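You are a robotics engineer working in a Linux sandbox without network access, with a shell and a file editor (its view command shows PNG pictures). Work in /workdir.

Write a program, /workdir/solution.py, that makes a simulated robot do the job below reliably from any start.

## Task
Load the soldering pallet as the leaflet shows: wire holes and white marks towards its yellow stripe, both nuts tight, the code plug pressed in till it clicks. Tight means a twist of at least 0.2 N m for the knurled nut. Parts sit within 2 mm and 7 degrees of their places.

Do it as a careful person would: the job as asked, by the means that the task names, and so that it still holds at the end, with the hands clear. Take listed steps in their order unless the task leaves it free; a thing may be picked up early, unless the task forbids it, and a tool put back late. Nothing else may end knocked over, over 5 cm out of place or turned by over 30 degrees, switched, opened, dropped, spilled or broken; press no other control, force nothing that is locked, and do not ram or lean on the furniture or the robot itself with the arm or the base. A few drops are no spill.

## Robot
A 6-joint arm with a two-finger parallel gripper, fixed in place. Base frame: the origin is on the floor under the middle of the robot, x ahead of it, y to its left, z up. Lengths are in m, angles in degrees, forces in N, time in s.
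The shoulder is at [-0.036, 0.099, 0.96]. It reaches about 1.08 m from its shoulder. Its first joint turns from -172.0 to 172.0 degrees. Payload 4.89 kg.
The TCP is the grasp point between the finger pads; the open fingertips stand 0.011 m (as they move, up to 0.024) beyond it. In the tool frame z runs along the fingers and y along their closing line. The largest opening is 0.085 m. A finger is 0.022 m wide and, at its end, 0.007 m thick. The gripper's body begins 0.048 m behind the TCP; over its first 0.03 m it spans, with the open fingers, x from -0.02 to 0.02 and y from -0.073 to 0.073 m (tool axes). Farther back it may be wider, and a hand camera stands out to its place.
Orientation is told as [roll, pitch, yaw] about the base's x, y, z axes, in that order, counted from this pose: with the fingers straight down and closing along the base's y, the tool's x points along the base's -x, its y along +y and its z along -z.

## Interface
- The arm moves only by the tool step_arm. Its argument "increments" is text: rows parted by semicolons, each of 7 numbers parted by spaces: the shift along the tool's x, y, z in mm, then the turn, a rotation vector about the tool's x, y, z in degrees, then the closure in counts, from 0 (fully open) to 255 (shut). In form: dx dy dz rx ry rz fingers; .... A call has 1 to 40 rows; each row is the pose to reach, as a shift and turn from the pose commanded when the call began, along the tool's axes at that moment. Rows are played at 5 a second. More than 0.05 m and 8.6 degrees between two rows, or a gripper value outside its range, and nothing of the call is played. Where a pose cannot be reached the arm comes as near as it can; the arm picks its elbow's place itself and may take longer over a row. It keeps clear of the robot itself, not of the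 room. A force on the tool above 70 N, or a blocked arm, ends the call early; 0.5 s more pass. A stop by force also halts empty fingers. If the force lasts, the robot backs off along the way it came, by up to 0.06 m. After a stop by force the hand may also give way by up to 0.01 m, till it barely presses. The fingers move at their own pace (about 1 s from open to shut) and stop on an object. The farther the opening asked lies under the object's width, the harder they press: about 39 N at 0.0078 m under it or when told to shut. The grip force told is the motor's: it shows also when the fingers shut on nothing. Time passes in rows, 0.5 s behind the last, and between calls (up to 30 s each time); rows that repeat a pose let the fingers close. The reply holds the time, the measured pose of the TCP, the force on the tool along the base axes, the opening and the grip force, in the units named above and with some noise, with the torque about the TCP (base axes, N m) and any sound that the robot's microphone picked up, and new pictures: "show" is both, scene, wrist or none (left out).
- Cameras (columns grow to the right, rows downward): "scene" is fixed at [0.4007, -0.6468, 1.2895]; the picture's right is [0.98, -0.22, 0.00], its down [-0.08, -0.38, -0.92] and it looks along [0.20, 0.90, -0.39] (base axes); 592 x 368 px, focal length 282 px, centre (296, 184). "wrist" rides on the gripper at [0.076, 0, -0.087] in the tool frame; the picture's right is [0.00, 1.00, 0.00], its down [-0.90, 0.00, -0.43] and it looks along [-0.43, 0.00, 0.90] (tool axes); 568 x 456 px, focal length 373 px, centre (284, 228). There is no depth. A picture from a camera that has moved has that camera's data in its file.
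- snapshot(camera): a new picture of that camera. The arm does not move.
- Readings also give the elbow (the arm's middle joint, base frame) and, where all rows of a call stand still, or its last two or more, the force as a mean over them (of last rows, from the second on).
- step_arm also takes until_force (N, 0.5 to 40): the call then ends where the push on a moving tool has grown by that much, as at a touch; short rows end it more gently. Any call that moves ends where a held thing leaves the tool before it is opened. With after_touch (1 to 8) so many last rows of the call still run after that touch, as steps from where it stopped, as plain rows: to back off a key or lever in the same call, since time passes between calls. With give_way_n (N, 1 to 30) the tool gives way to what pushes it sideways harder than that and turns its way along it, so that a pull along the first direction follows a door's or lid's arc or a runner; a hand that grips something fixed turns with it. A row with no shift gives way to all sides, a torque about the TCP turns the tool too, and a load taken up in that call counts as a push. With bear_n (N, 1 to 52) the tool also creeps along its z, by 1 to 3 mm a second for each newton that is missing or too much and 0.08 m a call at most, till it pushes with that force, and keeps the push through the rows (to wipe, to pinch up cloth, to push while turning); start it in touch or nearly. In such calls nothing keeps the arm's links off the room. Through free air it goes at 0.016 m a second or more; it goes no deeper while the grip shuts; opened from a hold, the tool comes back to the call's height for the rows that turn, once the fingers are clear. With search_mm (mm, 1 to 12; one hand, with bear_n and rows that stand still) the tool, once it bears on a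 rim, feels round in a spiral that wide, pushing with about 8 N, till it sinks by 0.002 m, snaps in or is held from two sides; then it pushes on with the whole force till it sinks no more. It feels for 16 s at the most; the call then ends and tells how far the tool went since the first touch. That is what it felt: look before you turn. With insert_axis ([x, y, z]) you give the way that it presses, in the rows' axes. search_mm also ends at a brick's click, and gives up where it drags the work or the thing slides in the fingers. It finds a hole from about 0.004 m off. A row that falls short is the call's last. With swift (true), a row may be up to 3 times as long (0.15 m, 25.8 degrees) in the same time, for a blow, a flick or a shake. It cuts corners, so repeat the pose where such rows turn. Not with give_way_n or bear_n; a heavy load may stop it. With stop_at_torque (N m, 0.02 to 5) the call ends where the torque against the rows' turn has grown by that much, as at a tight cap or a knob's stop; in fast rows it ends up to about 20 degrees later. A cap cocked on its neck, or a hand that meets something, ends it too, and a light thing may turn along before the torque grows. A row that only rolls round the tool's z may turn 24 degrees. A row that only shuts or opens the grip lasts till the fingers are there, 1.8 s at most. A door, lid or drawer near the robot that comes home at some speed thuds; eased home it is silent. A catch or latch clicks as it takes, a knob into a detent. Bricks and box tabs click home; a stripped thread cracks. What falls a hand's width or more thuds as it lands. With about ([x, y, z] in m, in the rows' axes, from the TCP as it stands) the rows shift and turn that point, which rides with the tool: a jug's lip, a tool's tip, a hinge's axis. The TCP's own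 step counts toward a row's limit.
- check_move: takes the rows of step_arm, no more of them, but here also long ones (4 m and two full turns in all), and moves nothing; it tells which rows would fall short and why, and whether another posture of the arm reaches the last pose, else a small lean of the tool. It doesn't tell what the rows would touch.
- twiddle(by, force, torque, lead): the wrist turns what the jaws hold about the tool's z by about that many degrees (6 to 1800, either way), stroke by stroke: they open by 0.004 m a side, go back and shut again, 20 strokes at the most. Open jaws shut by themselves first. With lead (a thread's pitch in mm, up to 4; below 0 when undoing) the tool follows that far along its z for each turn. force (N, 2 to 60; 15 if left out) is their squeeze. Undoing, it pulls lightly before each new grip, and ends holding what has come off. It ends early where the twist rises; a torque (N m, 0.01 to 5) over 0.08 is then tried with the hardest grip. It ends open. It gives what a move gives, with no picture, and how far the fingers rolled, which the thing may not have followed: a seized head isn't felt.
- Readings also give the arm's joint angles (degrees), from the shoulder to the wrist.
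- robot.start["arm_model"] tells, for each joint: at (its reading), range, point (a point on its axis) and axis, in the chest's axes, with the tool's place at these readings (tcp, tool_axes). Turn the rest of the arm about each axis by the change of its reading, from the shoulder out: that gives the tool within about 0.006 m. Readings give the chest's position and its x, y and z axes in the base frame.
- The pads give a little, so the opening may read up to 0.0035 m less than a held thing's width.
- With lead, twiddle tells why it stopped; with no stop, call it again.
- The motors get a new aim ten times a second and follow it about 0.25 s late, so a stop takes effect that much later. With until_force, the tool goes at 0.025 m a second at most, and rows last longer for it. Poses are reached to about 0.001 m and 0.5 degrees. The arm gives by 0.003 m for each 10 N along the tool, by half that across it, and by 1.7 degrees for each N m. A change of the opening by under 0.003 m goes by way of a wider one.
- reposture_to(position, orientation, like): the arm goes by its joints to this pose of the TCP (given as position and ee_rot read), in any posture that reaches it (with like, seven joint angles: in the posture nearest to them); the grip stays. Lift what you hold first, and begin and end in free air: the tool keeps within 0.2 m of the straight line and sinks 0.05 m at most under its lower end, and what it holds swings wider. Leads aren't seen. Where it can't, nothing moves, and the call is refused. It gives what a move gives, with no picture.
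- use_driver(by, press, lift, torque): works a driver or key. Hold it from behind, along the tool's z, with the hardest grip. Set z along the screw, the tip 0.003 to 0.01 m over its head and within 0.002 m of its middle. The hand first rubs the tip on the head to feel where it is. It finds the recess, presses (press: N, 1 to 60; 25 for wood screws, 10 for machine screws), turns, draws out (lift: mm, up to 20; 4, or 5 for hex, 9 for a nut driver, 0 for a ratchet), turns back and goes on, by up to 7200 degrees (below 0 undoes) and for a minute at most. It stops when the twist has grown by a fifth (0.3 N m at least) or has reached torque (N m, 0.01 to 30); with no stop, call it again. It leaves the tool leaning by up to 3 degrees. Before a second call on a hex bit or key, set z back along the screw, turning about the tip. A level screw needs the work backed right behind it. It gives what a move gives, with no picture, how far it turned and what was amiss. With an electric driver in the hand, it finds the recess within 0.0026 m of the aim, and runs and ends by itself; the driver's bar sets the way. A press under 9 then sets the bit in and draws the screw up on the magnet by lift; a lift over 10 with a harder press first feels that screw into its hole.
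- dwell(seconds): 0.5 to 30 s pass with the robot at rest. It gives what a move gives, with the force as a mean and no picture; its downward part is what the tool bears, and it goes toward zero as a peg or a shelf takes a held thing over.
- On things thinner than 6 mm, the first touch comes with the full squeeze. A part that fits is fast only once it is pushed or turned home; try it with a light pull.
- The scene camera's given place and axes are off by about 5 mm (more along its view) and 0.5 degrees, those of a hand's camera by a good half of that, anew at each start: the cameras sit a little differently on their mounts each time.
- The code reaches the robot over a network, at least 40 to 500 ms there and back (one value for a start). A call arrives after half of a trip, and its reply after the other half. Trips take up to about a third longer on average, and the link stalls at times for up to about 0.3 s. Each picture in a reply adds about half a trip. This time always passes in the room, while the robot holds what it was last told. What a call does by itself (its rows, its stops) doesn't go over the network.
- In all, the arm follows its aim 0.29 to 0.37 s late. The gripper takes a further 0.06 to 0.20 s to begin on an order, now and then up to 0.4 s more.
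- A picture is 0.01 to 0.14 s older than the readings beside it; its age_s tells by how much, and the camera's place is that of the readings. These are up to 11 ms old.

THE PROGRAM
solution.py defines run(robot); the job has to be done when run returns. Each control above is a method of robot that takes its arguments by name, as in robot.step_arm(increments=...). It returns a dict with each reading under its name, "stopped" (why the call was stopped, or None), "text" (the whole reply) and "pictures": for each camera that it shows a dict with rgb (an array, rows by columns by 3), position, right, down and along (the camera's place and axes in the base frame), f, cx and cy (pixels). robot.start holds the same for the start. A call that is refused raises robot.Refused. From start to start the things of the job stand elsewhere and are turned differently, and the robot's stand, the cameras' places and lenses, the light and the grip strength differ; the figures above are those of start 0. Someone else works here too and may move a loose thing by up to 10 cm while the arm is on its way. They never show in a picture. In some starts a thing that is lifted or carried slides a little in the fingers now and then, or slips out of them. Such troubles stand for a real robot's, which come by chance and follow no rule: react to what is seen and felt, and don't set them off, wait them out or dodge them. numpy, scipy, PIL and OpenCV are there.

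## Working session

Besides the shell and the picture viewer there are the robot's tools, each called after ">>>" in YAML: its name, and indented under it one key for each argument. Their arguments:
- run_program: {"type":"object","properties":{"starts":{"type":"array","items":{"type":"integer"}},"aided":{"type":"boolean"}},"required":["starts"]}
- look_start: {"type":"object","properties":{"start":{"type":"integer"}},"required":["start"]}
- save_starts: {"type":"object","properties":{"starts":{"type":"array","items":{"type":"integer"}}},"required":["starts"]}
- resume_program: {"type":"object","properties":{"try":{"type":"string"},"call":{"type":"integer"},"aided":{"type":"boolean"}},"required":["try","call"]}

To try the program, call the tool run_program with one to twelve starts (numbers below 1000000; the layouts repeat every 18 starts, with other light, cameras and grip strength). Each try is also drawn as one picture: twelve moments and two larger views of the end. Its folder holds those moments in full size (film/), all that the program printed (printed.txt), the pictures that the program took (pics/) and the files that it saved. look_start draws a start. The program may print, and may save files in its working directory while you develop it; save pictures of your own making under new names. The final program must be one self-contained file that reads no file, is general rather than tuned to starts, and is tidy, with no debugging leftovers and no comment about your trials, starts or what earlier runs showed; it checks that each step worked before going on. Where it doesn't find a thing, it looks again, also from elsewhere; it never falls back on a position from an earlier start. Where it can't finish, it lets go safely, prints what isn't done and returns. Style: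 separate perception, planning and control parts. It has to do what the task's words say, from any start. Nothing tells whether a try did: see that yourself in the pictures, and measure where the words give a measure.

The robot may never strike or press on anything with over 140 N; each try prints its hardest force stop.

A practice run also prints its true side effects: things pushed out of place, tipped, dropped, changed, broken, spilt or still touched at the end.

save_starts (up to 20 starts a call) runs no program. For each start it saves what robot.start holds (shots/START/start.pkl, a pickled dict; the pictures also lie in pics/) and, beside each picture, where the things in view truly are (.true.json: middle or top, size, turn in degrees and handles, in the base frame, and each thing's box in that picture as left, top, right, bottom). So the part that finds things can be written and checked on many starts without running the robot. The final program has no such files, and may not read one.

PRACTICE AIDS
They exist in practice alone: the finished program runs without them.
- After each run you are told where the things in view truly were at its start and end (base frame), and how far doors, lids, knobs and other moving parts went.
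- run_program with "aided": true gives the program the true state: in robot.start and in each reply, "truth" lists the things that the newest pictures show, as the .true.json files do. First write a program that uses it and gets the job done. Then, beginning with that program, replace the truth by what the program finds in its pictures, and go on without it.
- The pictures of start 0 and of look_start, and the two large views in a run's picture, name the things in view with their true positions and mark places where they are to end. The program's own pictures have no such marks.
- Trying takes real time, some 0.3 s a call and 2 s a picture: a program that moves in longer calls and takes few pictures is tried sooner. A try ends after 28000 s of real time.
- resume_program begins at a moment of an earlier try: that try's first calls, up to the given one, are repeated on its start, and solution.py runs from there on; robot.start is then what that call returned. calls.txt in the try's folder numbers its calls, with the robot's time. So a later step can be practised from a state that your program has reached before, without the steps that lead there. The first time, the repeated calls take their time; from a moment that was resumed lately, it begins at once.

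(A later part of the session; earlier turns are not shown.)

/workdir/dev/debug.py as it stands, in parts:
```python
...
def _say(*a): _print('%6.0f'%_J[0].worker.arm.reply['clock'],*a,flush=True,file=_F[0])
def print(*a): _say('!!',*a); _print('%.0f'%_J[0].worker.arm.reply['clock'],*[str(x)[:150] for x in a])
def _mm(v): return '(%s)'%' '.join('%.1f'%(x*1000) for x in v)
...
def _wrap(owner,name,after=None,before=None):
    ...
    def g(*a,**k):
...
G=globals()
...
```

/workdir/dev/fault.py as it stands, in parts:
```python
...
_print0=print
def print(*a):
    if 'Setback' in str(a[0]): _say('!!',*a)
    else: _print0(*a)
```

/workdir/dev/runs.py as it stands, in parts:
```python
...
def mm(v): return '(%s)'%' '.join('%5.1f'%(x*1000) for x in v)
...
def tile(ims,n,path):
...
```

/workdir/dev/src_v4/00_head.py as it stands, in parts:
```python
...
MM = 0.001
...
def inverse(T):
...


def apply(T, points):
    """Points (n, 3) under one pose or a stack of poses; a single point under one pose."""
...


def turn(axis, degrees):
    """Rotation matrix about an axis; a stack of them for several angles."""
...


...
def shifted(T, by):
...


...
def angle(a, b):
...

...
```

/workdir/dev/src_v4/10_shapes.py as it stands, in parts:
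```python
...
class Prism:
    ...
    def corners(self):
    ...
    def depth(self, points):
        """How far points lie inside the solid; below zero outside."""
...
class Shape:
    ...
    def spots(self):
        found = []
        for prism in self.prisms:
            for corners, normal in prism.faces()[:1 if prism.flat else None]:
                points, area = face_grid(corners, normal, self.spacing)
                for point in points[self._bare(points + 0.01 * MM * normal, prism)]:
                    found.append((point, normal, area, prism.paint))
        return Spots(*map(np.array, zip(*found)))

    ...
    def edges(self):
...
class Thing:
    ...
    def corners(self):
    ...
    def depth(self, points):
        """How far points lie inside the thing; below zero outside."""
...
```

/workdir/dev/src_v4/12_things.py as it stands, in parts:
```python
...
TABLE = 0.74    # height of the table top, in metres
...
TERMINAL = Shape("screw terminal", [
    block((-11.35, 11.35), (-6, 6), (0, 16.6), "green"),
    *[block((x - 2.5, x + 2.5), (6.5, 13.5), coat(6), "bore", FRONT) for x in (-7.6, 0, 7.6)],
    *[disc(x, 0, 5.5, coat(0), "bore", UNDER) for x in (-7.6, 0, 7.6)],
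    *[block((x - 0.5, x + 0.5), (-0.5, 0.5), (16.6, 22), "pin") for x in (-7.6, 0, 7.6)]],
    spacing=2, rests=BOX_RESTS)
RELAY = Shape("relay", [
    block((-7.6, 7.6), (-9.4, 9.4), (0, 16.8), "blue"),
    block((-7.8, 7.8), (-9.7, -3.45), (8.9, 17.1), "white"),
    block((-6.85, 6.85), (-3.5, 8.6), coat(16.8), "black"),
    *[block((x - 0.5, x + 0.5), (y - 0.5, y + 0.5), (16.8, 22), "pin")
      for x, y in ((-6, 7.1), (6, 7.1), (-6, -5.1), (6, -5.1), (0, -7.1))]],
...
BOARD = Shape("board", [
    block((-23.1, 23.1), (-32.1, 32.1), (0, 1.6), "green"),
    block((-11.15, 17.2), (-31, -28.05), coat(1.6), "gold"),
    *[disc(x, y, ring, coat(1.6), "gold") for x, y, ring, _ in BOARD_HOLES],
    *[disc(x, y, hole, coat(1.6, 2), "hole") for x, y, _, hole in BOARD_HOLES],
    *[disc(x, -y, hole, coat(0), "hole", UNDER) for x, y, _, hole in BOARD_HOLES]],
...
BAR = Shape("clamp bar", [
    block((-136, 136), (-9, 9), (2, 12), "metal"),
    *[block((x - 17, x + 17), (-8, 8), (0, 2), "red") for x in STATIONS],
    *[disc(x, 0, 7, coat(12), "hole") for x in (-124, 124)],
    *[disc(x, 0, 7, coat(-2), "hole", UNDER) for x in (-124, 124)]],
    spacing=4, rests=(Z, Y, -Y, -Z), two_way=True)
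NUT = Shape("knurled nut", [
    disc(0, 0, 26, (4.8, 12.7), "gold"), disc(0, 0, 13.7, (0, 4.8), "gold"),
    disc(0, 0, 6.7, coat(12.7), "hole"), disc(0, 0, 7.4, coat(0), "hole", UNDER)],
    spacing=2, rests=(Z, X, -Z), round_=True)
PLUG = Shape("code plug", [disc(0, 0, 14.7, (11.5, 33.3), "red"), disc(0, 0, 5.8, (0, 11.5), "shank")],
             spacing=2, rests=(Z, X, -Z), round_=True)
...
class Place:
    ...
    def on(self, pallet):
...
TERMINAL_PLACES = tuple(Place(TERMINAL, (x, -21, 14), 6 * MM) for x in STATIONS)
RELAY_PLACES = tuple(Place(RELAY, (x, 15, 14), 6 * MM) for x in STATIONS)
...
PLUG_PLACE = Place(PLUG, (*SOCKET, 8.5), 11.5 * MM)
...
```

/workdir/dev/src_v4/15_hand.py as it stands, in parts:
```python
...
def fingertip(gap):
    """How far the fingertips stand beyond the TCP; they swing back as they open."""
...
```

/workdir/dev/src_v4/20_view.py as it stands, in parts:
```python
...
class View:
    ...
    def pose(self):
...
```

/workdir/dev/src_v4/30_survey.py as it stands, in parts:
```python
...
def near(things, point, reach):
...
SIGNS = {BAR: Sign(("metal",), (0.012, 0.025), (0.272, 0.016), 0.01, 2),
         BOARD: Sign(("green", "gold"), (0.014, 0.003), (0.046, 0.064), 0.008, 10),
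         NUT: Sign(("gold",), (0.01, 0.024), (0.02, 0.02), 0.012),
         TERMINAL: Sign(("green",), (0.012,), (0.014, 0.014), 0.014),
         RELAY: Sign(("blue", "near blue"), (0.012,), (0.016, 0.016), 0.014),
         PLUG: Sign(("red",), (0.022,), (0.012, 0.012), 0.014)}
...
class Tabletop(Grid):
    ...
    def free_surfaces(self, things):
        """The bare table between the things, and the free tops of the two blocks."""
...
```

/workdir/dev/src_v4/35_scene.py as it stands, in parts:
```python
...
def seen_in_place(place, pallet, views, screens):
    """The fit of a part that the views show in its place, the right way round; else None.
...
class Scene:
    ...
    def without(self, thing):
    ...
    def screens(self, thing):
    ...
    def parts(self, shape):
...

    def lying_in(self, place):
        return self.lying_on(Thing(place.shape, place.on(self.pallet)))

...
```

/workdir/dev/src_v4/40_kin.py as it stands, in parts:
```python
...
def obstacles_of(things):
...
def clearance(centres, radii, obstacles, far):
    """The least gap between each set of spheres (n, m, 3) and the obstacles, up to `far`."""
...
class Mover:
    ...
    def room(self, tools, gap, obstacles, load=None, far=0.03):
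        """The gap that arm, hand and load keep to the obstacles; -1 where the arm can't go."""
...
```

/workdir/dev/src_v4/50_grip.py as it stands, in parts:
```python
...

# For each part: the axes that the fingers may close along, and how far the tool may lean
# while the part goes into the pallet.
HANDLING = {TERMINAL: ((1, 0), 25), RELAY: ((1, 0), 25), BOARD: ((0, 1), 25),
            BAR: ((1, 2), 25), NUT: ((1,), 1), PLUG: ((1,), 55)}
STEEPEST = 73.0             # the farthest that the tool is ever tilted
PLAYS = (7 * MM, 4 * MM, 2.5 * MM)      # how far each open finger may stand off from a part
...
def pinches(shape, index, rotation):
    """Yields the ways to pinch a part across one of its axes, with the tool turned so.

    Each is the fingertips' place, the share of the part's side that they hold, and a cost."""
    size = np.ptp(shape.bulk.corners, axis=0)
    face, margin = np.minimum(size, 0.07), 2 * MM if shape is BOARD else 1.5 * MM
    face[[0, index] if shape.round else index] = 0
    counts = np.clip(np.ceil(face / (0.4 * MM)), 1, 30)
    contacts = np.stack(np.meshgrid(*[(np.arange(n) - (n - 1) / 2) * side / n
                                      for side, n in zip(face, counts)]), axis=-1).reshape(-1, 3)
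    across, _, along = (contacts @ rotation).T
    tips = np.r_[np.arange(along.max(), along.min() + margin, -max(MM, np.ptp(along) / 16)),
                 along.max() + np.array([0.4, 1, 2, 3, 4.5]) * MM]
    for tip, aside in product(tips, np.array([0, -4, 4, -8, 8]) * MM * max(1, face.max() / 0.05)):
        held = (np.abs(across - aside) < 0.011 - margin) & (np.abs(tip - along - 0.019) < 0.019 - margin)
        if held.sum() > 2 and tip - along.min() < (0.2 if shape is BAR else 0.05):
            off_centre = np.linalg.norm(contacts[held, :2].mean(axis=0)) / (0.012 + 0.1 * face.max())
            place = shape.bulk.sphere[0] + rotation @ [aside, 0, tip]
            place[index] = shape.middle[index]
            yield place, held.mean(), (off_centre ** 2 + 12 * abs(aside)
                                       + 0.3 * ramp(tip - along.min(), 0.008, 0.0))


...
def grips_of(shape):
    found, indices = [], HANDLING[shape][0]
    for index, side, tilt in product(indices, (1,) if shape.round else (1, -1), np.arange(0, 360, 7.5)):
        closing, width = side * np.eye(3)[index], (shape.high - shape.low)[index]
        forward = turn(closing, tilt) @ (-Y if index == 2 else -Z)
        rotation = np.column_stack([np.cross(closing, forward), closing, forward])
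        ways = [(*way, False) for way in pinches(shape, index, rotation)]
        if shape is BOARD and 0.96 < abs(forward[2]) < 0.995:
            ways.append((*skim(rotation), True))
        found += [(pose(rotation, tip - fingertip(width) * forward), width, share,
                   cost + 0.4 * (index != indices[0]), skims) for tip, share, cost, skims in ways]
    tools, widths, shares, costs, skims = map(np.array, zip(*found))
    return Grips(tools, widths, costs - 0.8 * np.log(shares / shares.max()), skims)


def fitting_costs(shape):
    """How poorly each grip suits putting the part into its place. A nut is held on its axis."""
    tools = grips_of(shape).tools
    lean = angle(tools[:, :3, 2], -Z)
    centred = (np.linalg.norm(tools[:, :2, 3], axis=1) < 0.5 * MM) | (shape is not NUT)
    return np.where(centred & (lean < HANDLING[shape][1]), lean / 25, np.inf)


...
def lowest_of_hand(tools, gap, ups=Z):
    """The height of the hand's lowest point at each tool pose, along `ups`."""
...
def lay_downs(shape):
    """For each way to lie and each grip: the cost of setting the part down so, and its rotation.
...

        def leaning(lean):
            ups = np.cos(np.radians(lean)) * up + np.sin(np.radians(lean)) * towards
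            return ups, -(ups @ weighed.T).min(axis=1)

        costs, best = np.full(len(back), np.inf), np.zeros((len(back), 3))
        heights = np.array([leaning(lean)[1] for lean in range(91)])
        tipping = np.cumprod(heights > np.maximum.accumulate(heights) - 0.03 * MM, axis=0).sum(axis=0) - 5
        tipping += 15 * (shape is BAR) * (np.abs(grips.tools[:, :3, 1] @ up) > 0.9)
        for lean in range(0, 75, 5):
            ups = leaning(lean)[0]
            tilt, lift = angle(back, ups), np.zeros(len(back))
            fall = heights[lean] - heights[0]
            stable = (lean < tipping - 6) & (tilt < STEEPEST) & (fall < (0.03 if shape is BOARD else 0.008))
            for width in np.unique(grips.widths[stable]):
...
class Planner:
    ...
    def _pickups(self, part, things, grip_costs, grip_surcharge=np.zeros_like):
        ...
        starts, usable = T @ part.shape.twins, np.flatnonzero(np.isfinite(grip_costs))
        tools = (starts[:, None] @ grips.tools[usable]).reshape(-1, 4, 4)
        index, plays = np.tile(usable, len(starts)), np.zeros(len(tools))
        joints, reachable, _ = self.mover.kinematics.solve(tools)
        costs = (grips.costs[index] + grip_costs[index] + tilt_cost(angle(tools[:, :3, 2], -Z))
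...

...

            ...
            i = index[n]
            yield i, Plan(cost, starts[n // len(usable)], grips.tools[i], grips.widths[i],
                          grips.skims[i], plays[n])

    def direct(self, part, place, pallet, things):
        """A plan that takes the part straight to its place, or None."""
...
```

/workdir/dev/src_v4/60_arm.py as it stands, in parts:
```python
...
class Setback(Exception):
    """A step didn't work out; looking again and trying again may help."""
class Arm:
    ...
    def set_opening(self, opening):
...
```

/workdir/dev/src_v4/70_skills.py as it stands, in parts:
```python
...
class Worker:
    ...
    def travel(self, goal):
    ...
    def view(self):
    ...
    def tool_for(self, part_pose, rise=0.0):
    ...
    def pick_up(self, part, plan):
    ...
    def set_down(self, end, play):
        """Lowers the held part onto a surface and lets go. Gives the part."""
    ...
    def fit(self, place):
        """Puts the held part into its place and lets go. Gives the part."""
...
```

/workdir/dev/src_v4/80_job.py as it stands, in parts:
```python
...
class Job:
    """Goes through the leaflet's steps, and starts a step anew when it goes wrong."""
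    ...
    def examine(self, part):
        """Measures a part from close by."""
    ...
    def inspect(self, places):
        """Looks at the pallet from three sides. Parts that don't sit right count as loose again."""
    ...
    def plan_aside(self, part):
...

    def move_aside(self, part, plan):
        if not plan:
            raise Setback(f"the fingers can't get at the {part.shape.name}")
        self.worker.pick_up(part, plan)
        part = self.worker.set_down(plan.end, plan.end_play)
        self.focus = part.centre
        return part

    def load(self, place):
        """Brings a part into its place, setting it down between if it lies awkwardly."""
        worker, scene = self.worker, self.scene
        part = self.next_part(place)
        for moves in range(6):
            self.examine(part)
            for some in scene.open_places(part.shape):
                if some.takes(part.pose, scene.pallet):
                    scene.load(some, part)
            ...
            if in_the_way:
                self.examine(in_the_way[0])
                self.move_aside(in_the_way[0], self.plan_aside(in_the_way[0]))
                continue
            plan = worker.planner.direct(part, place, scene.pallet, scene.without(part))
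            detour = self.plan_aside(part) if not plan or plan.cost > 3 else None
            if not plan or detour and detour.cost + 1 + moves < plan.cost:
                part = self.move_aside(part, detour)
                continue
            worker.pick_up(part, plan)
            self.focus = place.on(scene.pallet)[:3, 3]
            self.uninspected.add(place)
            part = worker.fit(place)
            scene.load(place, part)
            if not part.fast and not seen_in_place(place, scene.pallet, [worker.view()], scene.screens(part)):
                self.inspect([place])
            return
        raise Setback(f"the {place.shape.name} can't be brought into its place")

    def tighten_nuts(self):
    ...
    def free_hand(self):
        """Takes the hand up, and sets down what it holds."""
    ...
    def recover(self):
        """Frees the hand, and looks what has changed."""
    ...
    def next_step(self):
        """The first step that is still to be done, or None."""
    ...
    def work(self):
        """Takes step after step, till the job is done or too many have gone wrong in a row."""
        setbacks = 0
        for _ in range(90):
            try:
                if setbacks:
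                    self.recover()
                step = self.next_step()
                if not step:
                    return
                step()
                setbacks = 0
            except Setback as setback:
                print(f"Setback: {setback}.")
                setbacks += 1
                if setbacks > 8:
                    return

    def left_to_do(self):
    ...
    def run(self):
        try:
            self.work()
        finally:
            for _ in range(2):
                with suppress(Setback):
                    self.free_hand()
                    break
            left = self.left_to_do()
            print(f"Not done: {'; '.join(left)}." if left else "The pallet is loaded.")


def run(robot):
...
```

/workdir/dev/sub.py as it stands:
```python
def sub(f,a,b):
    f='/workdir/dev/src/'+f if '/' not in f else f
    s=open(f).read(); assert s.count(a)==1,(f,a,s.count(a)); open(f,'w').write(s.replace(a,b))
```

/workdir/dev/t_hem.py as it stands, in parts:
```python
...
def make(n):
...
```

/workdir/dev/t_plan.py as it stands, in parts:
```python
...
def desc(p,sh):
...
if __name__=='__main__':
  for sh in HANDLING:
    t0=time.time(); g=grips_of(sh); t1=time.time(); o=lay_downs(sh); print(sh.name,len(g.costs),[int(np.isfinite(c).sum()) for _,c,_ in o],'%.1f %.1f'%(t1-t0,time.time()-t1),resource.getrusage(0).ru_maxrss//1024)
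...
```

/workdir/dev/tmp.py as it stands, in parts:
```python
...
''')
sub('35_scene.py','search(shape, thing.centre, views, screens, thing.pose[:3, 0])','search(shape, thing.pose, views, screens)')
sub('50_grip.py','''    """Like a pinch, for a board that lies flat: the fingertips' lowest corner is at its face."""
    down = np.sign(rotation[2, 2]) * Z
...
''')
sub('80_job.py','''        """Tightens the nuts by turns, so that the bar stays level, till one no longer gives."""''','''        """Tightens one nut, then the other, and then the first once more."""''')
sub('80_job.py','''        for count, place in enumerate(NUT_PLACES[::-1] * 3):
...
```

```bash
cd /workdir/dev; export OMP_NUM_THREADS=1 OPENBLAS_NUM_THREADS=1; python3 - <<'E'
from sub import sub
sub('50_grip.py','''# For each part: the axes that the fingers may close along, and how far the tool may lean
# while the part goes into the pallet.
HANDLING = {TERMINAL: ((1, 0), 25), RELAY: ((1, 0), 25), BOARD: ((0, 1), 25),
            BAR: ((1, 2), 25), NUT: ((1,), 1), PLUG: ((1,), 55)}
''','''# For each part: the axes that the fingers may close along, each with its cost; and how far the
# tool may lean while the part goes into the pallet.
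CLOSINGS = {TERMINAL: {1: 0, 0: 0.4, 2: 4}, RELAY: {1: 0, 0: 0.4, 2: 4}, BOARD: {0: 0, 1: 0.4},
            BAR: {1: 0, 2: 0.4}, NUT: {1: 0, 2: 3}, PLUG: {1: 0, 2: 3}}
LEANS = {TERMINAL: 25, RELAY: 25, BOARD: 25, BAR: 25, NUT: 1, PLUG: 55}
''')
sub('50_grip.py','''    size = np.ptp(shape.bulk.corners, axis=0)
    face, margin = np.minimum(size, 0.07), 2 * MM if shape is BOARD else 1.5 * MM
    face[[0, index] if shape.round else index] = 0
''','''    small = shape.radius < 0.03
    jutting = shape.corners[shape.bulk.depth(shape.corners) < -MM]
    size = np.ptp(jutting if small and index == 2 else shape.bulk.corners, axis=0)
    face, margin = np.minimum(size, 0.07), 2 * MM if shape is BOARD else 1.5 * MM
    face[[0, index] if shape.round and index == 1 else index] = 0
''')
sub('50_grip.py','''    for tip, aside in product(tips, np.array([0, -4, 4, -8, 8]) * MM * max(1, face.max() / 0.05)):
''','''    asides = np.array([0, -4, 4, -8, 8, *[-12, 12, -16, 16] * small]) * MM * max(1, face.max() / 0.05)
    for tip, aside in product(tips, asides):
''')
sub('50_grip.py','''            yield place, held.mean(), (off_centre ** 2 + 12 * abs(aside)
''','''            yield place, held.mean(), (off_centre ** 2 + 12 * abs(aside) + 2 * (abs(aside) > 11.5 * MM)
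''')
sub('50_grip.py','''    found, indices = [], HANDLING[shape][0]
    for index, side, tilt in product(indices, (1,) if shape.round else (1, -1), np.arange(0, 360, 7.5)):
        closing, width''','''    found = []
    for index, side, tilt in product(CLOSINGS[shape], (1, -1), np.arange(0, 360, 7.5)):
        if shape.round and (side < 0 if index == 1 else tilt % 30):
            continue        # a round part's twins give these
        closing, width''')
sub('50_grip.py',"cost + 0.4 * (index != indices[0]), skims)","cost + CLOSINGS[shape][index], skims)")
sub('50_grip.py',"HANDLING[shape][1]","LEANS[shape]")
sub('50_grip.py','''        tools = (starts[:, None] @ grips.tools[usable]).reshape(-1, 4, 4)
        index, plays = np.tile(usable, len(starts)), np.zeros(len(tools))
''','''        twin, index = np.nonzero(angle(grips.tools[usable, :3, 2], -starts[:, None, 2, :3]) < STEEPEST)
        index = usable[index]
        tools, plays = starts[twin] @ grips.tools[index], np.zeros(len(index))
''')
sub('50_grip.py',"starts[n // len(usable)]","starts[twin[n]]")
sub('./t_plan.py',"for sh in HANDLING","for sh in CLOSINGS")
E
timeout 570 python3 t_hem.py 2,3,8,15,22,43,52,53,1000,1001,1002,1003 2>&1 | cut -c1-330
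```

```text
2 26 ( 28.0 -29.4  33.0) up [1 0 0]Traceback (most recent call last):
  File "/workdir/dev/t_hem.py", line 57, in <module>
    solve(sc,pl,part,place,True)
    ~~~~~^^^^^^^^^^^^^^^^^^^^^^^
  File "/workdir/dev/t_plan.py", line 31, in solve
    p=pl.direct(part,place,sc.pallet,sc.without(part))
  File "<string>", line 1792, in direct
  File "<string>", line 1593, in grips_of
  File "<string>", line 1563, in pinches
TypeError: can't multiply sequence by non-int of type 'numpy.bool'
```

```bash
cd /workdir/dev; export OMP_NUM_THREADS=1 OPENBLAS_NUM_THREADS=1; python3 - <<'E'
from sub import sub
sub('50_grip.py','''    asides = np.array([0, -4, 4, -8, 8, *[-12, 12, -16, 16] * small]) * MM * max(1, face.max() / 0.05)
''','''    asides = np.array([0, -4, 4, -8, 8, -12, 12, -16, 16][:9 if small else 5]) * MM
''')
sub('50_grip.py',"in product(tips, asides):","in product(tips, asides * max(1, face.max() / 0.05)):")
E
timeout 570 python3 t_hem.py 2,3,8,15,22,43,52,53,1000,1001,1002,1003 2>&1 | cut -c1-330
```

```text
2 26 ( 28.0 -29.4  33.0) up [1 0 0]  nut t90 A50@15 c11.5 w13 tip(2,12,6.3) tilt15>40 play7/2 j-51 | A15@0 c1.5 w26 tip(-5,0,11.1) tilt23>52 play7/7 j34 | D c0.2 w26 tip(-0,0,4.6) tilt0>0 play7/4 j-162 14.7s
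3 14 (-136.3 -270.8   7.4) up [1 0 0]  plug t90 NONE 8.5s
8 30 (-59.6 -47.1   9.6) up [0 1 0]  relay t90 A40@0 c11.7 w22 tip(8,5,11.0) tilt0>50 play7/2 j-64 | D c1.1 w19 tip(0,-0,9.4) tilt0>0 play7/2 j-68 16.1s
15 34 ( 59.5 120.9   9.6) up [ 0 -1  0]  relay t90 A40@8 c11.7 w22 tip(8,-5,11.0) tilt0>50 play7/2 j-46 | D c1.2 w19 tip(0,-0,9.4) tilt0>0 play7/2 j105 6.1s
22 31 (136.5 192.5   7.8) up [1 0 0]  relay t90 A90@8 c14.0 w22 tip(0,0,11.0) tilt30>50 play7/7 j151 | A15@8 c2.8 w16 tip(0,0,8.4) tilt30>45 play7/7 j120 | D c1.1 w19 tip(0,-0,9.4) tilt0>0 play7/2 j-68 4.1s
43 27 (-178.3 136.2   7.8) up [1 0 0]  relay t90 A90@8 c11.9 w22 tip(-5,-4,11.0) tilt0>0 play7/7 j32 | A10@8 c2.8 w19 tip(1,-0,9.1) tilt30>50 play7/7 j-165 | D c1.1 w19 tip(0,-0,9.4) tilt0>0 play7/2 j-62 4.5s
52 17 ( 37.8 -88.0  27.3) up [1 0 0]  plug t90 NONE 18.1s
53 31 (-134.0 -168.8   9.5) up [ 0 -1  0]  relay t90 A40@0 c11.7 w22 tip(-8,-5,11.0) tilt0>50 play7/2 j-135 | D c1.2 w19 tip(0,-0,9.4) tilt0>0 play7/2 j-68 5.8s
1000 017_start78 (-69.8  47.4   6.0) up [0 0 0]  terminal t90 A90@0 c12.0 w22 tip(-0,3,11.0) tilt0>0 play4/7 j10 | A0@0 c3.3 w23 tip(0,-5,8.8) tilt52>38 play7/7 j-38 | D c1.3 w12 tip(0,0,8.3) tilt0>0 play7/4 j-60 10.0s
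1001 017_start85 ( 19.6 -126.5  27.7) up [0 0 0]  plug t90 A90@15 c11.3 w15 tip(-5,0,10.4) tilt0>0 play4/7 j34 | D c4.4 w15 tip(3,0,24.9) tilt45>45 play7/4 j47 42.5s
1002 017_start94 ( 23.4 -164.9   7.8) up [0 0 0]  plug t90 NONE 22.4s
1003 017_start85 ( 18.6 -126.3  27.3) up [0 0 0]  plug t90 A90@15 c11.3 w15 tip(-3,0,6.4) tilt0>0 play7/7 j33 | D c4.4 w15 tip(3,0,24.9) tilt45>45 play7/4 j48 38.2s
```

```bash
cd /workdir/dev; export OMP_NUM_THREADS=1 OPENBLAS_NUM_THREADS=1; cat > /tmp/d1.py <<'E'
import sys; sys.path.insert(0,'/workdir/dev')
from t_hem import *
for n in map(int,sys.argv[1:]):
    s,sc,pl,part,place,up=make(n); sh=part.shape; g=grips_of(sh); o=lay_downs(sh); ts=sc.without(part)
    print(n,len(g.costs),[(w,int((g.widths==w).sum()),[int(np.isfinite(c[g.widths==w]).sum()) for _,c,_ in o]) for w in np.unique(g.widths)])
    print('axis',part.pose[:3,2].round(2),[(t.shape.name,mm(t.centre-sc.pallet.pose[:3,3]),'%.1f'%(1000*clearance(part.corners[None],0.,obstacles_of([t]),.1)[0])) for t in near(ts,part.centre,.05)])
    T=part.pose@pose(turn(Z,np.degrees(np.arctan2(part.pose[2,1],part.pose[2,0])))); st=T@sh.twins
    m=np.flatnonzero(g.widths==g.widths.max()); tools=(st[:,None]@g.tools[m]).reshape(-1,4,4); tools=tools[angle(tools[:,:3,2],-Z)<40]; w=g.widths.max()
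    tools=tools[lowest_of_hand(tools,w)>TABLE]
    print(len(tools))
    rooms=np.array([pl.mover.room(tools,w+.005,obstacles_of([t]),far=.006) for t in near(ts,part.centre,.2)]); b=np.argsort(-rooms.min(0))[:3]
    for i in b: print('tilt %.0f'%angle(tools[i,:3,2],-Z),mm(apply(tools[i],fingertip(w)*Z)-part.centre),[(t.shape.name,'%.1f'%(r*1000)) for t,r in zip(near(ts,part.centre,.2),rooms[:,i]) if r<.005])
E
python3 /tmp/d1.py 1002 3 52
```

```text
1002 6152 [(np.float64(0.0147), 4496, [0, 2126, 1775]), (np.float64(0.033299999999999996), 1656, [0, 0, 0])]
axis [-1. -0.  0.] [('pallet', '(  0.0   0.0  26.0)', '15.3'), ('leaflet', '(251.5   2.0 131.5)', '100.0'), ('clamp parts block', '(-49.8 -224.7   7.5)', '2.5'), ('clamp bar', '( -5.0   0.0  38.6)', '32.3')]
5400
tilt 15 ( -0.0   7.4   3.3) [('pallet', '4.5'), ('clamp parts block', '4.7')]
tilt 15 ( -0.0   7.4   3.3) [('pallet', '4.5'), ('clamp parts block', '4.7')]
tilt 15 ( -0.0   7.4   3.3) [('pallet', '4.5'), ('clamp parts block', '4.7')]
3 6152 [(np.float64(0.0147), 4496, [0, 2126, 1775]), (np.float64(0.033299999999999996), 1656, [0, 0, 0])]
axis [-1.   -0.04  0.  ] [('clamp parts block', '(-63.1 -211.3   7.5)', '-0.2')]
5016
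tilt 0 (  0.5 -12.0  -2.7) []
tilt 0 (  0.5 -12.0  -1.7) []
tilt 0 (  0.5 -12.0  -0.7) []
52 6152 [(np.float64(0.0147), 4496, [0, 2126, 1775]), (np.float64(0.033299999999999996), 1656, [0, 0, 0])]
axis [-0.  1.  0.] [('pallet', '(  0.0   0.0  26.0)', '-0.0'), ('leaflet', '(285.8  19.0 131.5)', '100.0'), ('clamp parts block', '(-50.5 -216.8   7.5)', '66.7'), ('screw terminal', '(-21.0 -72.0  25.0)', '45.4'), ('relay', '( 14.8 -72.0  25.0)', '6.0'), ('board', '( -0.0 -72.0  31.8)', '-0.0'), ('clamp bar', '( -5.0   0.0  38.6)', '27.2'), ('knurled nut', '( -5.0 -124.0  51.0)', '37.8')]
8280
tilt 0 ( 12.0   0.0  -0.7) []
tilt 0 ( 12.0   0.0  -1.7) []
tilt 0 ( 12.0   0.0  -1.7) []
```

```bash
cd /workdir/dev; export OMP_NUM_THREADS=1 OPENBLAS_NUM_THREADS=1; python3 - <<'E'
from sub import sub
sub('50_grip.py','''        tipping += 15 * (shape is BAR) * (np.abs(grips.tools[:, :3, 1] @ up) > 0.9)
''','''        under = np.abs(grips.tools[:, :3, 1] @ up) > 0.9    # one finger ends up under the part
        tipping = np.where(under, (tipping + 15) * (shape is BAR), tipping)
        tipping = np.maximum(tipping, 7 * (shape.round and up[0] == 1))
''')
E
timeout 570 python3 t_hem.py 2,3,8,15,52,53,1002 2>&1 | cut -c1-330
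```

```text
2 26 ( 28.0 -29.4  33.0) up [1 0 0]  nut t90 A90@15 c16.3 w13 tip(1,12,6.3) tilt15>0 play7/7 j-79 | A15@0 c1.5 w26 tip(-5,0,11.1) tilt22>52 play7/7 j153 | D c0.2 w26 tip(-0,0,4.6) tilt0>0 play7/4 j-162 7.7s
3 14 (-136.3 -270.8   7.4) up [1 0 0]  plug t90 A90@15 c11.1 w33 tip(-5,-8,16.6) tilt0>0 play7/7 j82 | D c4.4 w15 tip(3,0,24.9) tilt45>45 play7/4 j40 13.3s
8 30 (-59.6 -47.1   9.6) up [0 1 0]  relay t90 A90@15 c12.3 w22 tip(8,-6,11.0) tilt0>0 play7/7 j54 | A10@0 c2.8 w16 tip(0,0,8.4) tilt37>43 play7/7 j-124 | D c1.1 w19 tip(0,-0,9.4) tilt0>0 play7/2 j-68 14.1s
15 34 ( 59.5 120.9   9.6) up [ 0 -1  0]  relay t90 A90@8 c12.3 w22 tip(8,6,11.0) tilt0>0 play7/7 j38 | A20@8 c3.0 w16 tip(0,0,8.4) tilt23>48 play7/7 j-147 | D c1.2 w19 tip(0,-0,9.4) tilt0>0 play7/2 j105 3.1s
52 17 ( 37.8 -88.0  27.3) up [1 0 0]  plug t90 A90@15 c11.2 w33 tip(-5,8,16.6) tilt0>0 play7/7 j36 | D c4.4 w15 tip(-3,0,24.9) tilt45>45 play7/4 j-91 22.2s
53 31 (-134.0 -168.8   9.5) up [ 0 -1  0]  relay t90 A90@0 c12.4 w22 tip(-8,6,11.0) tilt0>0 play7/7 j-53 | (7.8) | A10@0 c2.6 w16 tip(0,-0,8.4) tilt37>43 play7/7 j-108 | D c1.2 w19 tip(0,-0,9.4) tilt0>0 play7/2 j112 2.8s
1002 017_start94 ( 23.4 -164.9   7.8) up [0 0 0]  plug t90 A90@15 c10.9 w33 tip(-5,4,16.6) tilt0>0 play7/7 j-82 | D c4.1 w15 tip(-4,0,20.8) tilt52>37 play7/4 j-88 38.1s
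```

```bash
cd /workdir/dev; export OMP_NUM_THREADS=1 OPENBLAS_NUM_THREADS=1; cat > t_hem2.py <<'E'
from t_hem import *
for n in range(int(sys.argv[1]),int(sys.argv[2])):
    s,sc,pl,part,place,up=make(n); t0=time.time(); o=sc.without(part)
    p=pl.aside(part,o,sc.table.free_surfaces(o)) or pl.direct(part,place,sc.pallet,o)
    ts=[(t.shape.name,round(1000*clearance(apply(part.pose,part.shape.edges.points)[None],0.,obstacles_of([t]),.1)[0])) for t in near(o,part.centre,.03)]
    print(n,s,part.shape.name,mm(part.centre-sc.pallet.pose[:3,3]),up.astype(int),desc(p,part.shape) if p else 'NONE',[t for t in ts if t[1]<12],'%.0fs'%(time.time()-t0),flush=True)
E
timeout 575 python3 t_hem2.py 0 210 > /tmp/hem1.txt 2>&1; wc -l /tmp/hem1.txt; grep NONE /tmp/hem1.txt | cut -c1-200; echo; grep -c "w22\|w33\|nut.*w13" /tmp/hem1.txt
```

```text
210 /tmp/hem1.txt
13 34 board (-97.9 -102.4   0.8) [ 0  0 -1] NONE [('board rest', 5), ('code plug', 0)] 0s
68 26 code plug (-17.6 -100.1  27.3) [1 0 0] NONE [('pallet', 0), ('screw terminal', 0), ('board', 0), ('clamp bar', 1)] 20s
110 28 code plug (-18.0 123.5  27.3) [1 0 0] NONE [('pallet', 0), ('clamp bar', 1), ('knurled nut', 11)] 13s
128 30 knurled nut ( -7.4  29.7  26.4) [ 0  0 -1] NONE [('pallet', 0), ('screw terminal', 7), ('board', 7), ('board', 0), ('clamp bar', 2)] 7s
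135 26 knurled nut (-25.3 107.8  26.3) [0 0 1] NONE [('pallet', 0), ('board', 0), ('clamp bar', 2)] 4s
146 26 board ( 45.0 236.9   0.8) [0 0 1] NONE [('flat parts block', 0)] 0s
147 19 screw terminal (-17.7 110.8  26.0) [ 0 -1  0] NONE [('pallet', 0)] 2s
150 27 code plug ( 21.8  32.6  27.4) [1 0 0] NONE [('pallet', 0), ('board', 9), ('board', 1), ('clamp bar', 1)] 24s

25
```

```bash
cd /workdir/dev; cat exp2.py ids.py build.sh; grep -n "" ../runs/017_start94/calls.txt | sed -n '1,3p' | cut -c1-200; awk '$0 ~ /14[23][0-9]\./' ../runs/017_start94/calls.txt | head -20 | cut -c1-140
```

```text
# ---- dev only: nut and skim experiments
_PROOF[0]=False; _V={'n':0}
def _setup(robot):
    k=_IDS.get(tuple(robot.start['position'])); _V['k']=k; _CAP[0]=1080
    G['STAGES']=(BOARD_PLACES,(BAR_PLACE,),NUT_PLACES)
    if k in (5,11,13): Job.work=_skims; _CAP[0]=950
_t0=Worker.tighten
def _tighten(self,nut,seat):
    _V['n']+=1; a=self.arm
    if _V['n']>2:
        r=_t0(self,nut,seat); self.reach_nut(nut); _say('BREAKAWAY')
        for thr in (.1,.15,.2,.25,.3):
            a.set_opening(0); a.spin(-30,2,stop_at_torque=thr); st=a.reply['stopped']; a.set_opening(.034); _nuts(self)
            if not st: break
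        self.rise(); raise _Cap()
    self.reach_nut(nut); before=nut.pose[2,3]
    self.screw(nut,seat,1300); _say('LADDER')
    for thr in (.16,.2,.24,.28,.33,.4):
        got=[self.stroke(40,thr,step)[1] for step in ((2,8,23) if thr>.17 else (2,))]; _nuts(self)
        if not any(got): break
    self.rise(); return before-nut.pose[2,3]
Worker.tighten=_tighten
def _skims(j):
    j.begin(); w=j.worker; sc=j.scene; a=w.arm
    part=sc.parts(BOARD)[0]; j.examine(part)
    G['slots_for']=lambda up,things:(np.zeros((0,4,4)),np.zeros(0))
    part=j.move_aside(part,j.plan_aside(part)); j.examine(part); g=grips_of(BOARD)
    tilts=angle(g.tools[:,:3,2],-Z)
    for tilt,width,mode in [(0,46,'b4'),(7.5,46,'b4'),(0,46,'plain'),(7.5,46,'plain'),(15,46,'b4'),(0,46,'b8'),(0,64,'b4'),(7.5,64,'b4'),(0,46,'down'),(7.5,46,'down'),(15,46,'plain'),(7.5,46,'b8'),(0,46,'b2'),(7.5,46,'b2')]+[(0,46,'b4'),(7.5,46,'b4')]*3:
        costs=np.where(g.skims&(abs(tilts-tilt)<1)&(abs(g.widths*1000-width)<1),0,np.inf)
        plan=next((p for _,p in w.planner._pickups(part,sc.without(part),costs)),None)
        if not plan: _say('NOPLAN',tilt,width); continue
        try:
            tool=plan.start@plan.grip; a.opening=plan.width+2*plan.play; w.travel(shifted(tool,RISES[-1]*way_out(tool)))
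            f=refine(BOARD,part.pose,[w.view()],STANDING,sc.screens(part),reaches=(20,12,8,5,3,2)); 
            if f.edges<.6: j.examine(part); _say('lost'); continue
            part.pose=f.pose; tool=f.pose@plan.grip; w.reach_down(tool,part)
            a.set_opening(plan.width+5*MM); a.feel(shifted(a.aim,-5*MM*Z),1.2*MM,2.5); z0=a.pose[2,3]
            if mode[0]=='b':
                F=int(mode[1:]); a.bear(F); z1=a.pose[2,3]; a.opening=plan.width-SQUEEZE; a.bear(F)
            else:
                if mode=='down': a.slide(shifted(a.aim,-1.2*MM*Z))
                z1=a.pose[2,3]; a.set_opening(plan.width-SQUEEZE)
            z2=a.pose[2,3]; Fz=a.reply['wrist_force'][2]; gap=a.gap; a.ease_off(); ok=abs(a.gap-plan.width)<.003; s=''
            if ok:
                low=a.aim.copy(); a.slide(shifted(low,.03*Z),.006); a.slide(shifted(a.aim,.04*X),.04); a.slide(shifted(a.aim,-.04*X),.04); w.view()
                t=min([t for t in a.reply['truth'] if t['name']=='relay board'],key=lambda t:np.linalg.norm(t['centre']-a.pose[:3,3]),default={})
                s='up gap %.1f board z %s tilt %s rel %.1f'%(a.gap*1000,t.get('centre',[0]*3)[2],t.get('tilt'),(t.get('centre',[0]*3)[2]-part.centre[2]-(a.pose[2,3]-tool[2,3]))*1000)
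                a.slide(shifted(low,5*MM*Z),.01); a.feel(shifted(low,-2*MM*Z),1.2*MM,2.5)
            _say('SKIM',tilt,width,mode,'OK' if ok else 'FAIL','z',_mm(np.array([z0,z1,z2])-tool[2,3]),'F %.1f gap %.1f grip %.0f'%(Fz,gap*1000,a.reply['grip_force']),s)
            if not ok: a.slide(shifted(a.aim,4*MM*Z))
            a.set_opening(plan.width+10*MM); w.rise()
        except Setback as e: _say('SB',e); w.rise(); j.examine(part)
_IDS={(0.3314, 0.4515, 1.0182): 0, (0.4369, -0.1301, 1.0717): 1, (0.5498, 0.1078, 1.0222): 2, (0.4244, 0.2038, 1.0023): 3, (0.1991, 0.4607, 1.0425): 4, (0.4921, -0.0618, 1.002): 5, (0.0685, 0.541, 0.9918): 6, (0.3696, 0.2686, 1.0206): 7, (0.1317, 0.6201, 0.9846): 8, (0.5679, -0.0066, 1.0649): 9, (0.3704, 0.2779, 1.0362): 10, (0.3237, 0.5142, 0.9852): 11, (0.5409, 0.1473, 1.0138): 12, (0.5692, 0.2691, 1.0446): 13, (0.2089, 0.5774, 1.0841): 14, (0.5059, 0.1212, 1.0721): 15, (0.5918, -0.1042, 0.9816): 16, (0.5498, 0.1079, 0.9991): 17, (0.4582, 0.2106, 1.0108): 18, (0.4531, 0.2822, 1.0631): 19}
#!/bin/bash
cd /workdir; cat dev/src/*.py "$@" > solution.py; python3 -c "import ast;ast.parse(open('solution.py').read())"
1:1 1.4 s step_arm
2:2 4.3 s step_arm
3:3 5.3 s step_arm
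689 1421.4 s step_arm
690 1422.4 s step_arm
691 1423.4 s step_arm
692 1424.4 s step_arm
693 1426.0 s step_arm
694 1428.3 s step_arm
695 1429.9 s step_arm
696 1432.5 s step_arm
697 1433.9 s step_arm
698 1435.3 s step_arm
699 1436.4 s step_arm
700 1437.4 s step_arm
701 1439.5 s step_arm
```

```bash
cd /workdir/dev; export OMP_NUM_THREADS=1 OPENBLAS_NUM_THREADS=1; python3 - <<'E'
from sub import sub
sub('80_job.py','''    def move_aside(self, part, plan):
        if not plan:
            raise Setback(f"the fingers can't get at the {part.shape.name}")
        self.worker.pick_up(part, plan)
        part = self.worker.set_down(plan.end, plan.end_play)
        self.focus = part.centre
        return part
''','''    def move_aside(self, part, plan):
        self.worker.pick_up(part, plan)
        part = self.worker.set_down(plan.end, plan.end_play)
        self.focus = part.centre
        return part

    def make_room(self, part, others):
        """Sets aside the first of the other parts that can be gripped."""
        for other in others:
            self.examine(other)
            plan = self.plan_aside(other)
            if plan:
                self.move_aside(other, plan)
                return
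        raise Setback(f"the fingers can't get at the {part.shape.name}")
''')
sub('80_job.py','''                self.examine(in_the_way[0])
                self.move_aside(in_the_way[0], self.plan_aside(in_the_way[0]))
                continue
''','''                self.make_room(part, in_the_way)
                continue
''')
sub('80_job.py','''            if not plan or detour and detour.cost + 1 + moves < plan.cost:
                part = self.move_aside(part, detour)
                continue
            worker.pick_up(part, plan)
            self.focus = place.on(scene.pallet)[:3, 3]
            self.uninspected.add(place)
            part = worker.fit(place)
            scene.load(place, part)
            if not part.fast and not seen_in_place(place, scene.pallet, [worker.view()], scene.screens(part)):
                self.inspect([place])
            return
        raise Setback(f"the {place.shape.name} can't be brought into its place")
''','''            if detour and (not plan or detour.cost + 1 + moves < plan.cost):
                part = self.move_aside(part, detour)
            elif plan:
                self.put_in(part, place, plan)
                return
            else:
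                self.make_room(part, scene.beside(part))
        raise Setback(f"the {place.shape.name} can't be brought into its place")
''')
sub('80_job.py','''    def load(self, place):
''','''    def put_in(self, part, place, plan):
        """Takes a part to its place, and looks whether it sits there."""
        worker, scene = self.worker, self.scene
        worker.pick_up(part, plan)
        self.focus = place.on(scene.pallet)[:3, 3]
        self.uninspected.add(place)
        part = worker.fit(place)
        scene.load(place, part)
        if not part.fast and not seen_in_place(place, scene.pallet, [worker.view()], scene.screens(part)):
            self.inspect([place])

    def load(self, place):
''')
sub('80_job.py','''        """Takes step after step, till the job is done or too many have gone wrong in a row."""
        setbacks = 0
        for _ in range(90):
            try:
                if setbacks:
                    self.recover()
                step = self.next_step()
                if not step:
                    return
                step()
                setbacks = 0
            except Setback as setback:
                print(f"Setback: {setback}.")
                setbacks += 1
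                if setbacks > 8:
                    return
''','''        """Takes step after step, till the job is done or many steps have not brought it on."""
        fewest_left, idle_steps, failed = np.inf, 0, False
        while idle_steps < 24:
            try:
                if failed:
                    self.recover()
                step = self.next_step()
                if not step:
                    return
                step()
                failed = False
            except Exception as trouble:    # also one that isn't foreseen calls for a fresh look
                print(f"Setback: {trouble}.")
                failed = True
            left = len(self.left_to_do())
            fewest_left, idle_steps = min(left, fewest_left), 0 if left < fewest_left else idle_steps + 1
''')
sub('80_job.py','''        try:
            self.work()
        finally:
            for _ in range(2):
                with suppress(Setback):
                    self.free_hand()
                    break
            left = self.left_to_do()
            print(f"Not done: {'; '.join(left)}." if left else "The pallet is loaded.")
''','''        self.work()
        for _ in range(2):
            with suppress(Exception):
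                self.free_hand()
                break
        left = self.left_to_do()
        print(f"Not done: {'; '.join(left)}." if left else "The pallet is loaded.")
''')
sub('35_scene.py','''    def lying_in(self, place):
''','''    def beside(self, thing):
        """The loose parts that are within a finger's width of a thing."""
        outline = apply(thing.pose, thing.shape.edges.points)
        return [other for other in self.loose
                if other.shape in SIGNS and other is not thing and other.depth(outline).max() > -0.022]

    def lying_in(self, place):
''')
E
grep -n "def left_to_do" -A8 src/80_job.py
```

```text
274:    def left_to_do(self):
275-        loaded = self.scene.loaded
276-        left = [f"a {place.shape.name} is not in its place" for place in PLACES if place not in loaded]
277-        left += ["a nut is not tight" if part.shape is NUT else "the plug has not clicked"
278-                 for part in loaded.values() if part.shape.round and not part.fast]
279-        return left
280-
281-    def run(self):
282-        self.work()
```

```bash
cd /workdir/dev; sed -n '/# ---- Loading/,/def tighten_nuts/p' src/80_job.py; sed -n '/    def work(self)/,$p' src/80_job.py; grep -n "def beside" -A6 src/35_scene.py; diff -r src_v4 src | grep -c '^[<>]'
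```

```text
    # ---- Loading

    def next_part(self, place):
        """A loose part for the place: one that lies there already, else the least covered."""
        scene = self.scene
        for part in scene.parts(place.shape):
            if self.worker.planner.failures_at(part) >= 3 and part.doubtful:
                scene.discard(part)
        for _ in range(3):
            if scene.parts(place.shape):
                there = scene.lying_in(place)
                return min(scene.parts(place.shape), key=lambda part: (
                    part not in there, len(scene.lying_on(part)), -part.merit))
            scene.take_stock(self.sweep_table(), anywhere=True)
            scene.decoys.clear()
        raise Setback(f"no {place.shape.name} was found")

    def plan_aside(self, part):
        others = self.scene.without(part)
        return self.worker.planner.aside(part, others, self.scene.table.free_surfaces(others))

    def move_aside(self, part, plan):
        self.worker.pick_up(part, plan)
        part = self.worker.set_down(plan.end, plan.end_play)
        self.focus = part.centre
        return part

    def make_room(self, part, others):
        """Sets aside the first of the other parts that can be gripped."""
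        for other in others:
            self.examine(other)
            plan = self.plan_aside(other)
            if plan:
                self.move_aside(other, plan)
                return
        raise Setback(f"the fingers can't get at the {part.shape.name}")

    def put_in(self, part, place, plan):
        """Takes a part to its place, and looks whether it sits there."""
        worker, scene = self.worker, self.scene
        worker.pick_up(part, plan)
        self.focus = place.on(scene.pallet)[:3, 3]
        self.uninspected.add(place)
        part = worker.fit(place)
        scene.load(place, part)
        if not part.fast and not seen_in_place(place, scene.pallet, [worker.view()], scene.screens(part)):
            self.inspect([place])

    def load(self, place):
        """Brings a part into its place, setting it down between if it lies awkwardly."""
        worker, scene = self.worker, self.scene
        part = self.next_part(place)
        for moves in range(6):
            self.examine(part)
            for some in scene.open_places(part.shape):
                if some.takes(part.pose, scene.pallet):
                    scene.load(some, part)
                    return
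            in_the_way = [other for other in scene.lying_on(part) + scene.lying_in(place)
                          if other is not part]
            if in_the_way:
                self.make_room(part, in_the_way)
                continue
            plan = worker.planner.direct(part, place, scene.pallet, scene.without(part))
            detour = self.plan_aside(part) if not plan or plan.cost > 3 else None
            if detour and (not plan or detour.cost + 1 + moves < plan.cost):
                part = self.move_aside(part, detour)
            elif plan:
                self.put_in(part, place, plan)
                return
            else:
                self.make_room(part, scene.beside(part))
        raise Setback(f"the {place.shape.name} can't be brought into its place")

    def tighten_nuts(self):
    def work(self):
        """Takes step after step, till the job is done or many steps have not brought it on."""
        fewest_left, idle_steps, failed = np.inf, 0, False
        while idle_steps < 24:
            try:
                if failed:
                    self.recover()
                step = self.next_step()
                if not step:
                    return
                step()
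                failed = False
            except Exception as trouble:    # also one that isn't foreseen calls for a fresh look
                print(f"Setback: {trouble}.")
                failed = True
            left = len(self.left_to_do())
            fewest_left, idle_steps = min(left, fewest_left), 0 if left < fewest_left else idle_steps + 1

    def left_to_do(self):
        loaded = self.scene.loaded
        left = [f"a {place.shape.name} is not in its place" for place in PLACES if place not in loaded]
        left += ["a nut is not tight" if part.shape is NUT else "the plug has not clicked"
                 for part in loaded.values() if part.shape.round and not part.fast]
        return left

    def run(self):
        self.work()
        for _ in range(2):
            with suppress(Exception):
                self.free_hand()
                break
        left = self.left_to_do()
        print(f"Not done: {'; '.join(left)}." if left else "The pallet is loaded.")


def run(robot):
    Job(robot).run()
119:    def beside(self, thing):
120-        """The loose parts that are within a finger's width of a thing."""
121-        outline = apply(thing.pose, thing.shape.edges.points)
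122-        return [other for other in self.loose
123-                if other.shape in SIGNS and other is not thing and other.depth(outline).max() > -0.022]
124-
125-    def lying_in(self, place):
125
```

```bash
cd /workdir/dev; export OMP_NUM_THREADS=1 OPENBLAS_NUM_THREADS=1; cat > exp3.py <<'E'


# ---- dev only: forced end-to-end grips, plug dropped in the gutter
_V={'drops':0,'done':set()}
def _setup(robot): _CAP[0]=1300
def _lying(t): return angle(t.pose[:3,2],Z)>60
def _after_begin(r,j):
    sc=j.scene; n=lambda sh:min(2,sum(map(_lying,sc.parts(sh))))
    G['STAGES']=(TERMINAL_PLACES[:n(TERMINAL)]+RELAY_PLACES[:n(RELAY)],(PLUG_PLACE,)); _say('STAGES',n(TERMINAL),n(RELAY))
_wrap(Job,'begin',_after_begin)
_np0=Job.next_part
def _np1(j,place):
    p=_np0(j,place); return max(j.scene.parts(place.shape),key=lambda t:(_lying(t),t is p))
Job.next_part=_np1
_C0={}
def _force(r,j,part):
    sh=part.shape; g=grips_of(sh); _C0.setdefault(sh,g.costs.copy()); key=(sh,len(j.scene.loaded))
    z=np.abs(g.tools[:,2,1])>.9; g.costs[:]=_C0[sh]+50*(~z)*(_lying(part) and key not in _V['done'])
_wrap(Job,'examine',_force)
_wrap(Job,'move_aside',lambda r,j,part,plan:_V['done'].add((part.shape,len(j.scene.loaded))))
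def _drop(w,place):
    if place.shape is PLUG and not _V['drops']:
        _V['drops']=1; twin=inverse(w.plan.pallet)@w.plan.end
        T=shifted(w.scene.pallet.pose@twin,w.scene.pallet.pose[:3,:3]@[.035,-.02,.045]); w.travel(w.tool_for(T))
        o=w.arm.opening; w.arm.set_opening(w.plan.width+.012); w.arm.set_opening(o); _say('FAULT dropped plug')
_wrap(Worker,'bring_to',None,_drop)
E
python3 - <<'E'
from sub import sub
sub('./debug.py',"def print(*a): _say('!!',*a); _print(","def print(*a):\n    if _sys.exc_info()[0] not in (None,Setback): _say('UNFORESEEN',_tb.format_exc()); _print('UNFORESEEN')\n    _say('!!',*a); _print(")
sub('./fault.py',"if 'Setback' in str(a[0]): _say","if _sys.exc_info()[0] is Setback: _say")
E
cd ..; dev/build.sh; (cd dev; python3 lint.py); dev/build.sh dev/debug.py dev/exp3.py
```

```text
unused globals ['FRONT', 'run']
unused methods/attrs []
unknown attrs ['CELL']
long lines 0 of 2631
```

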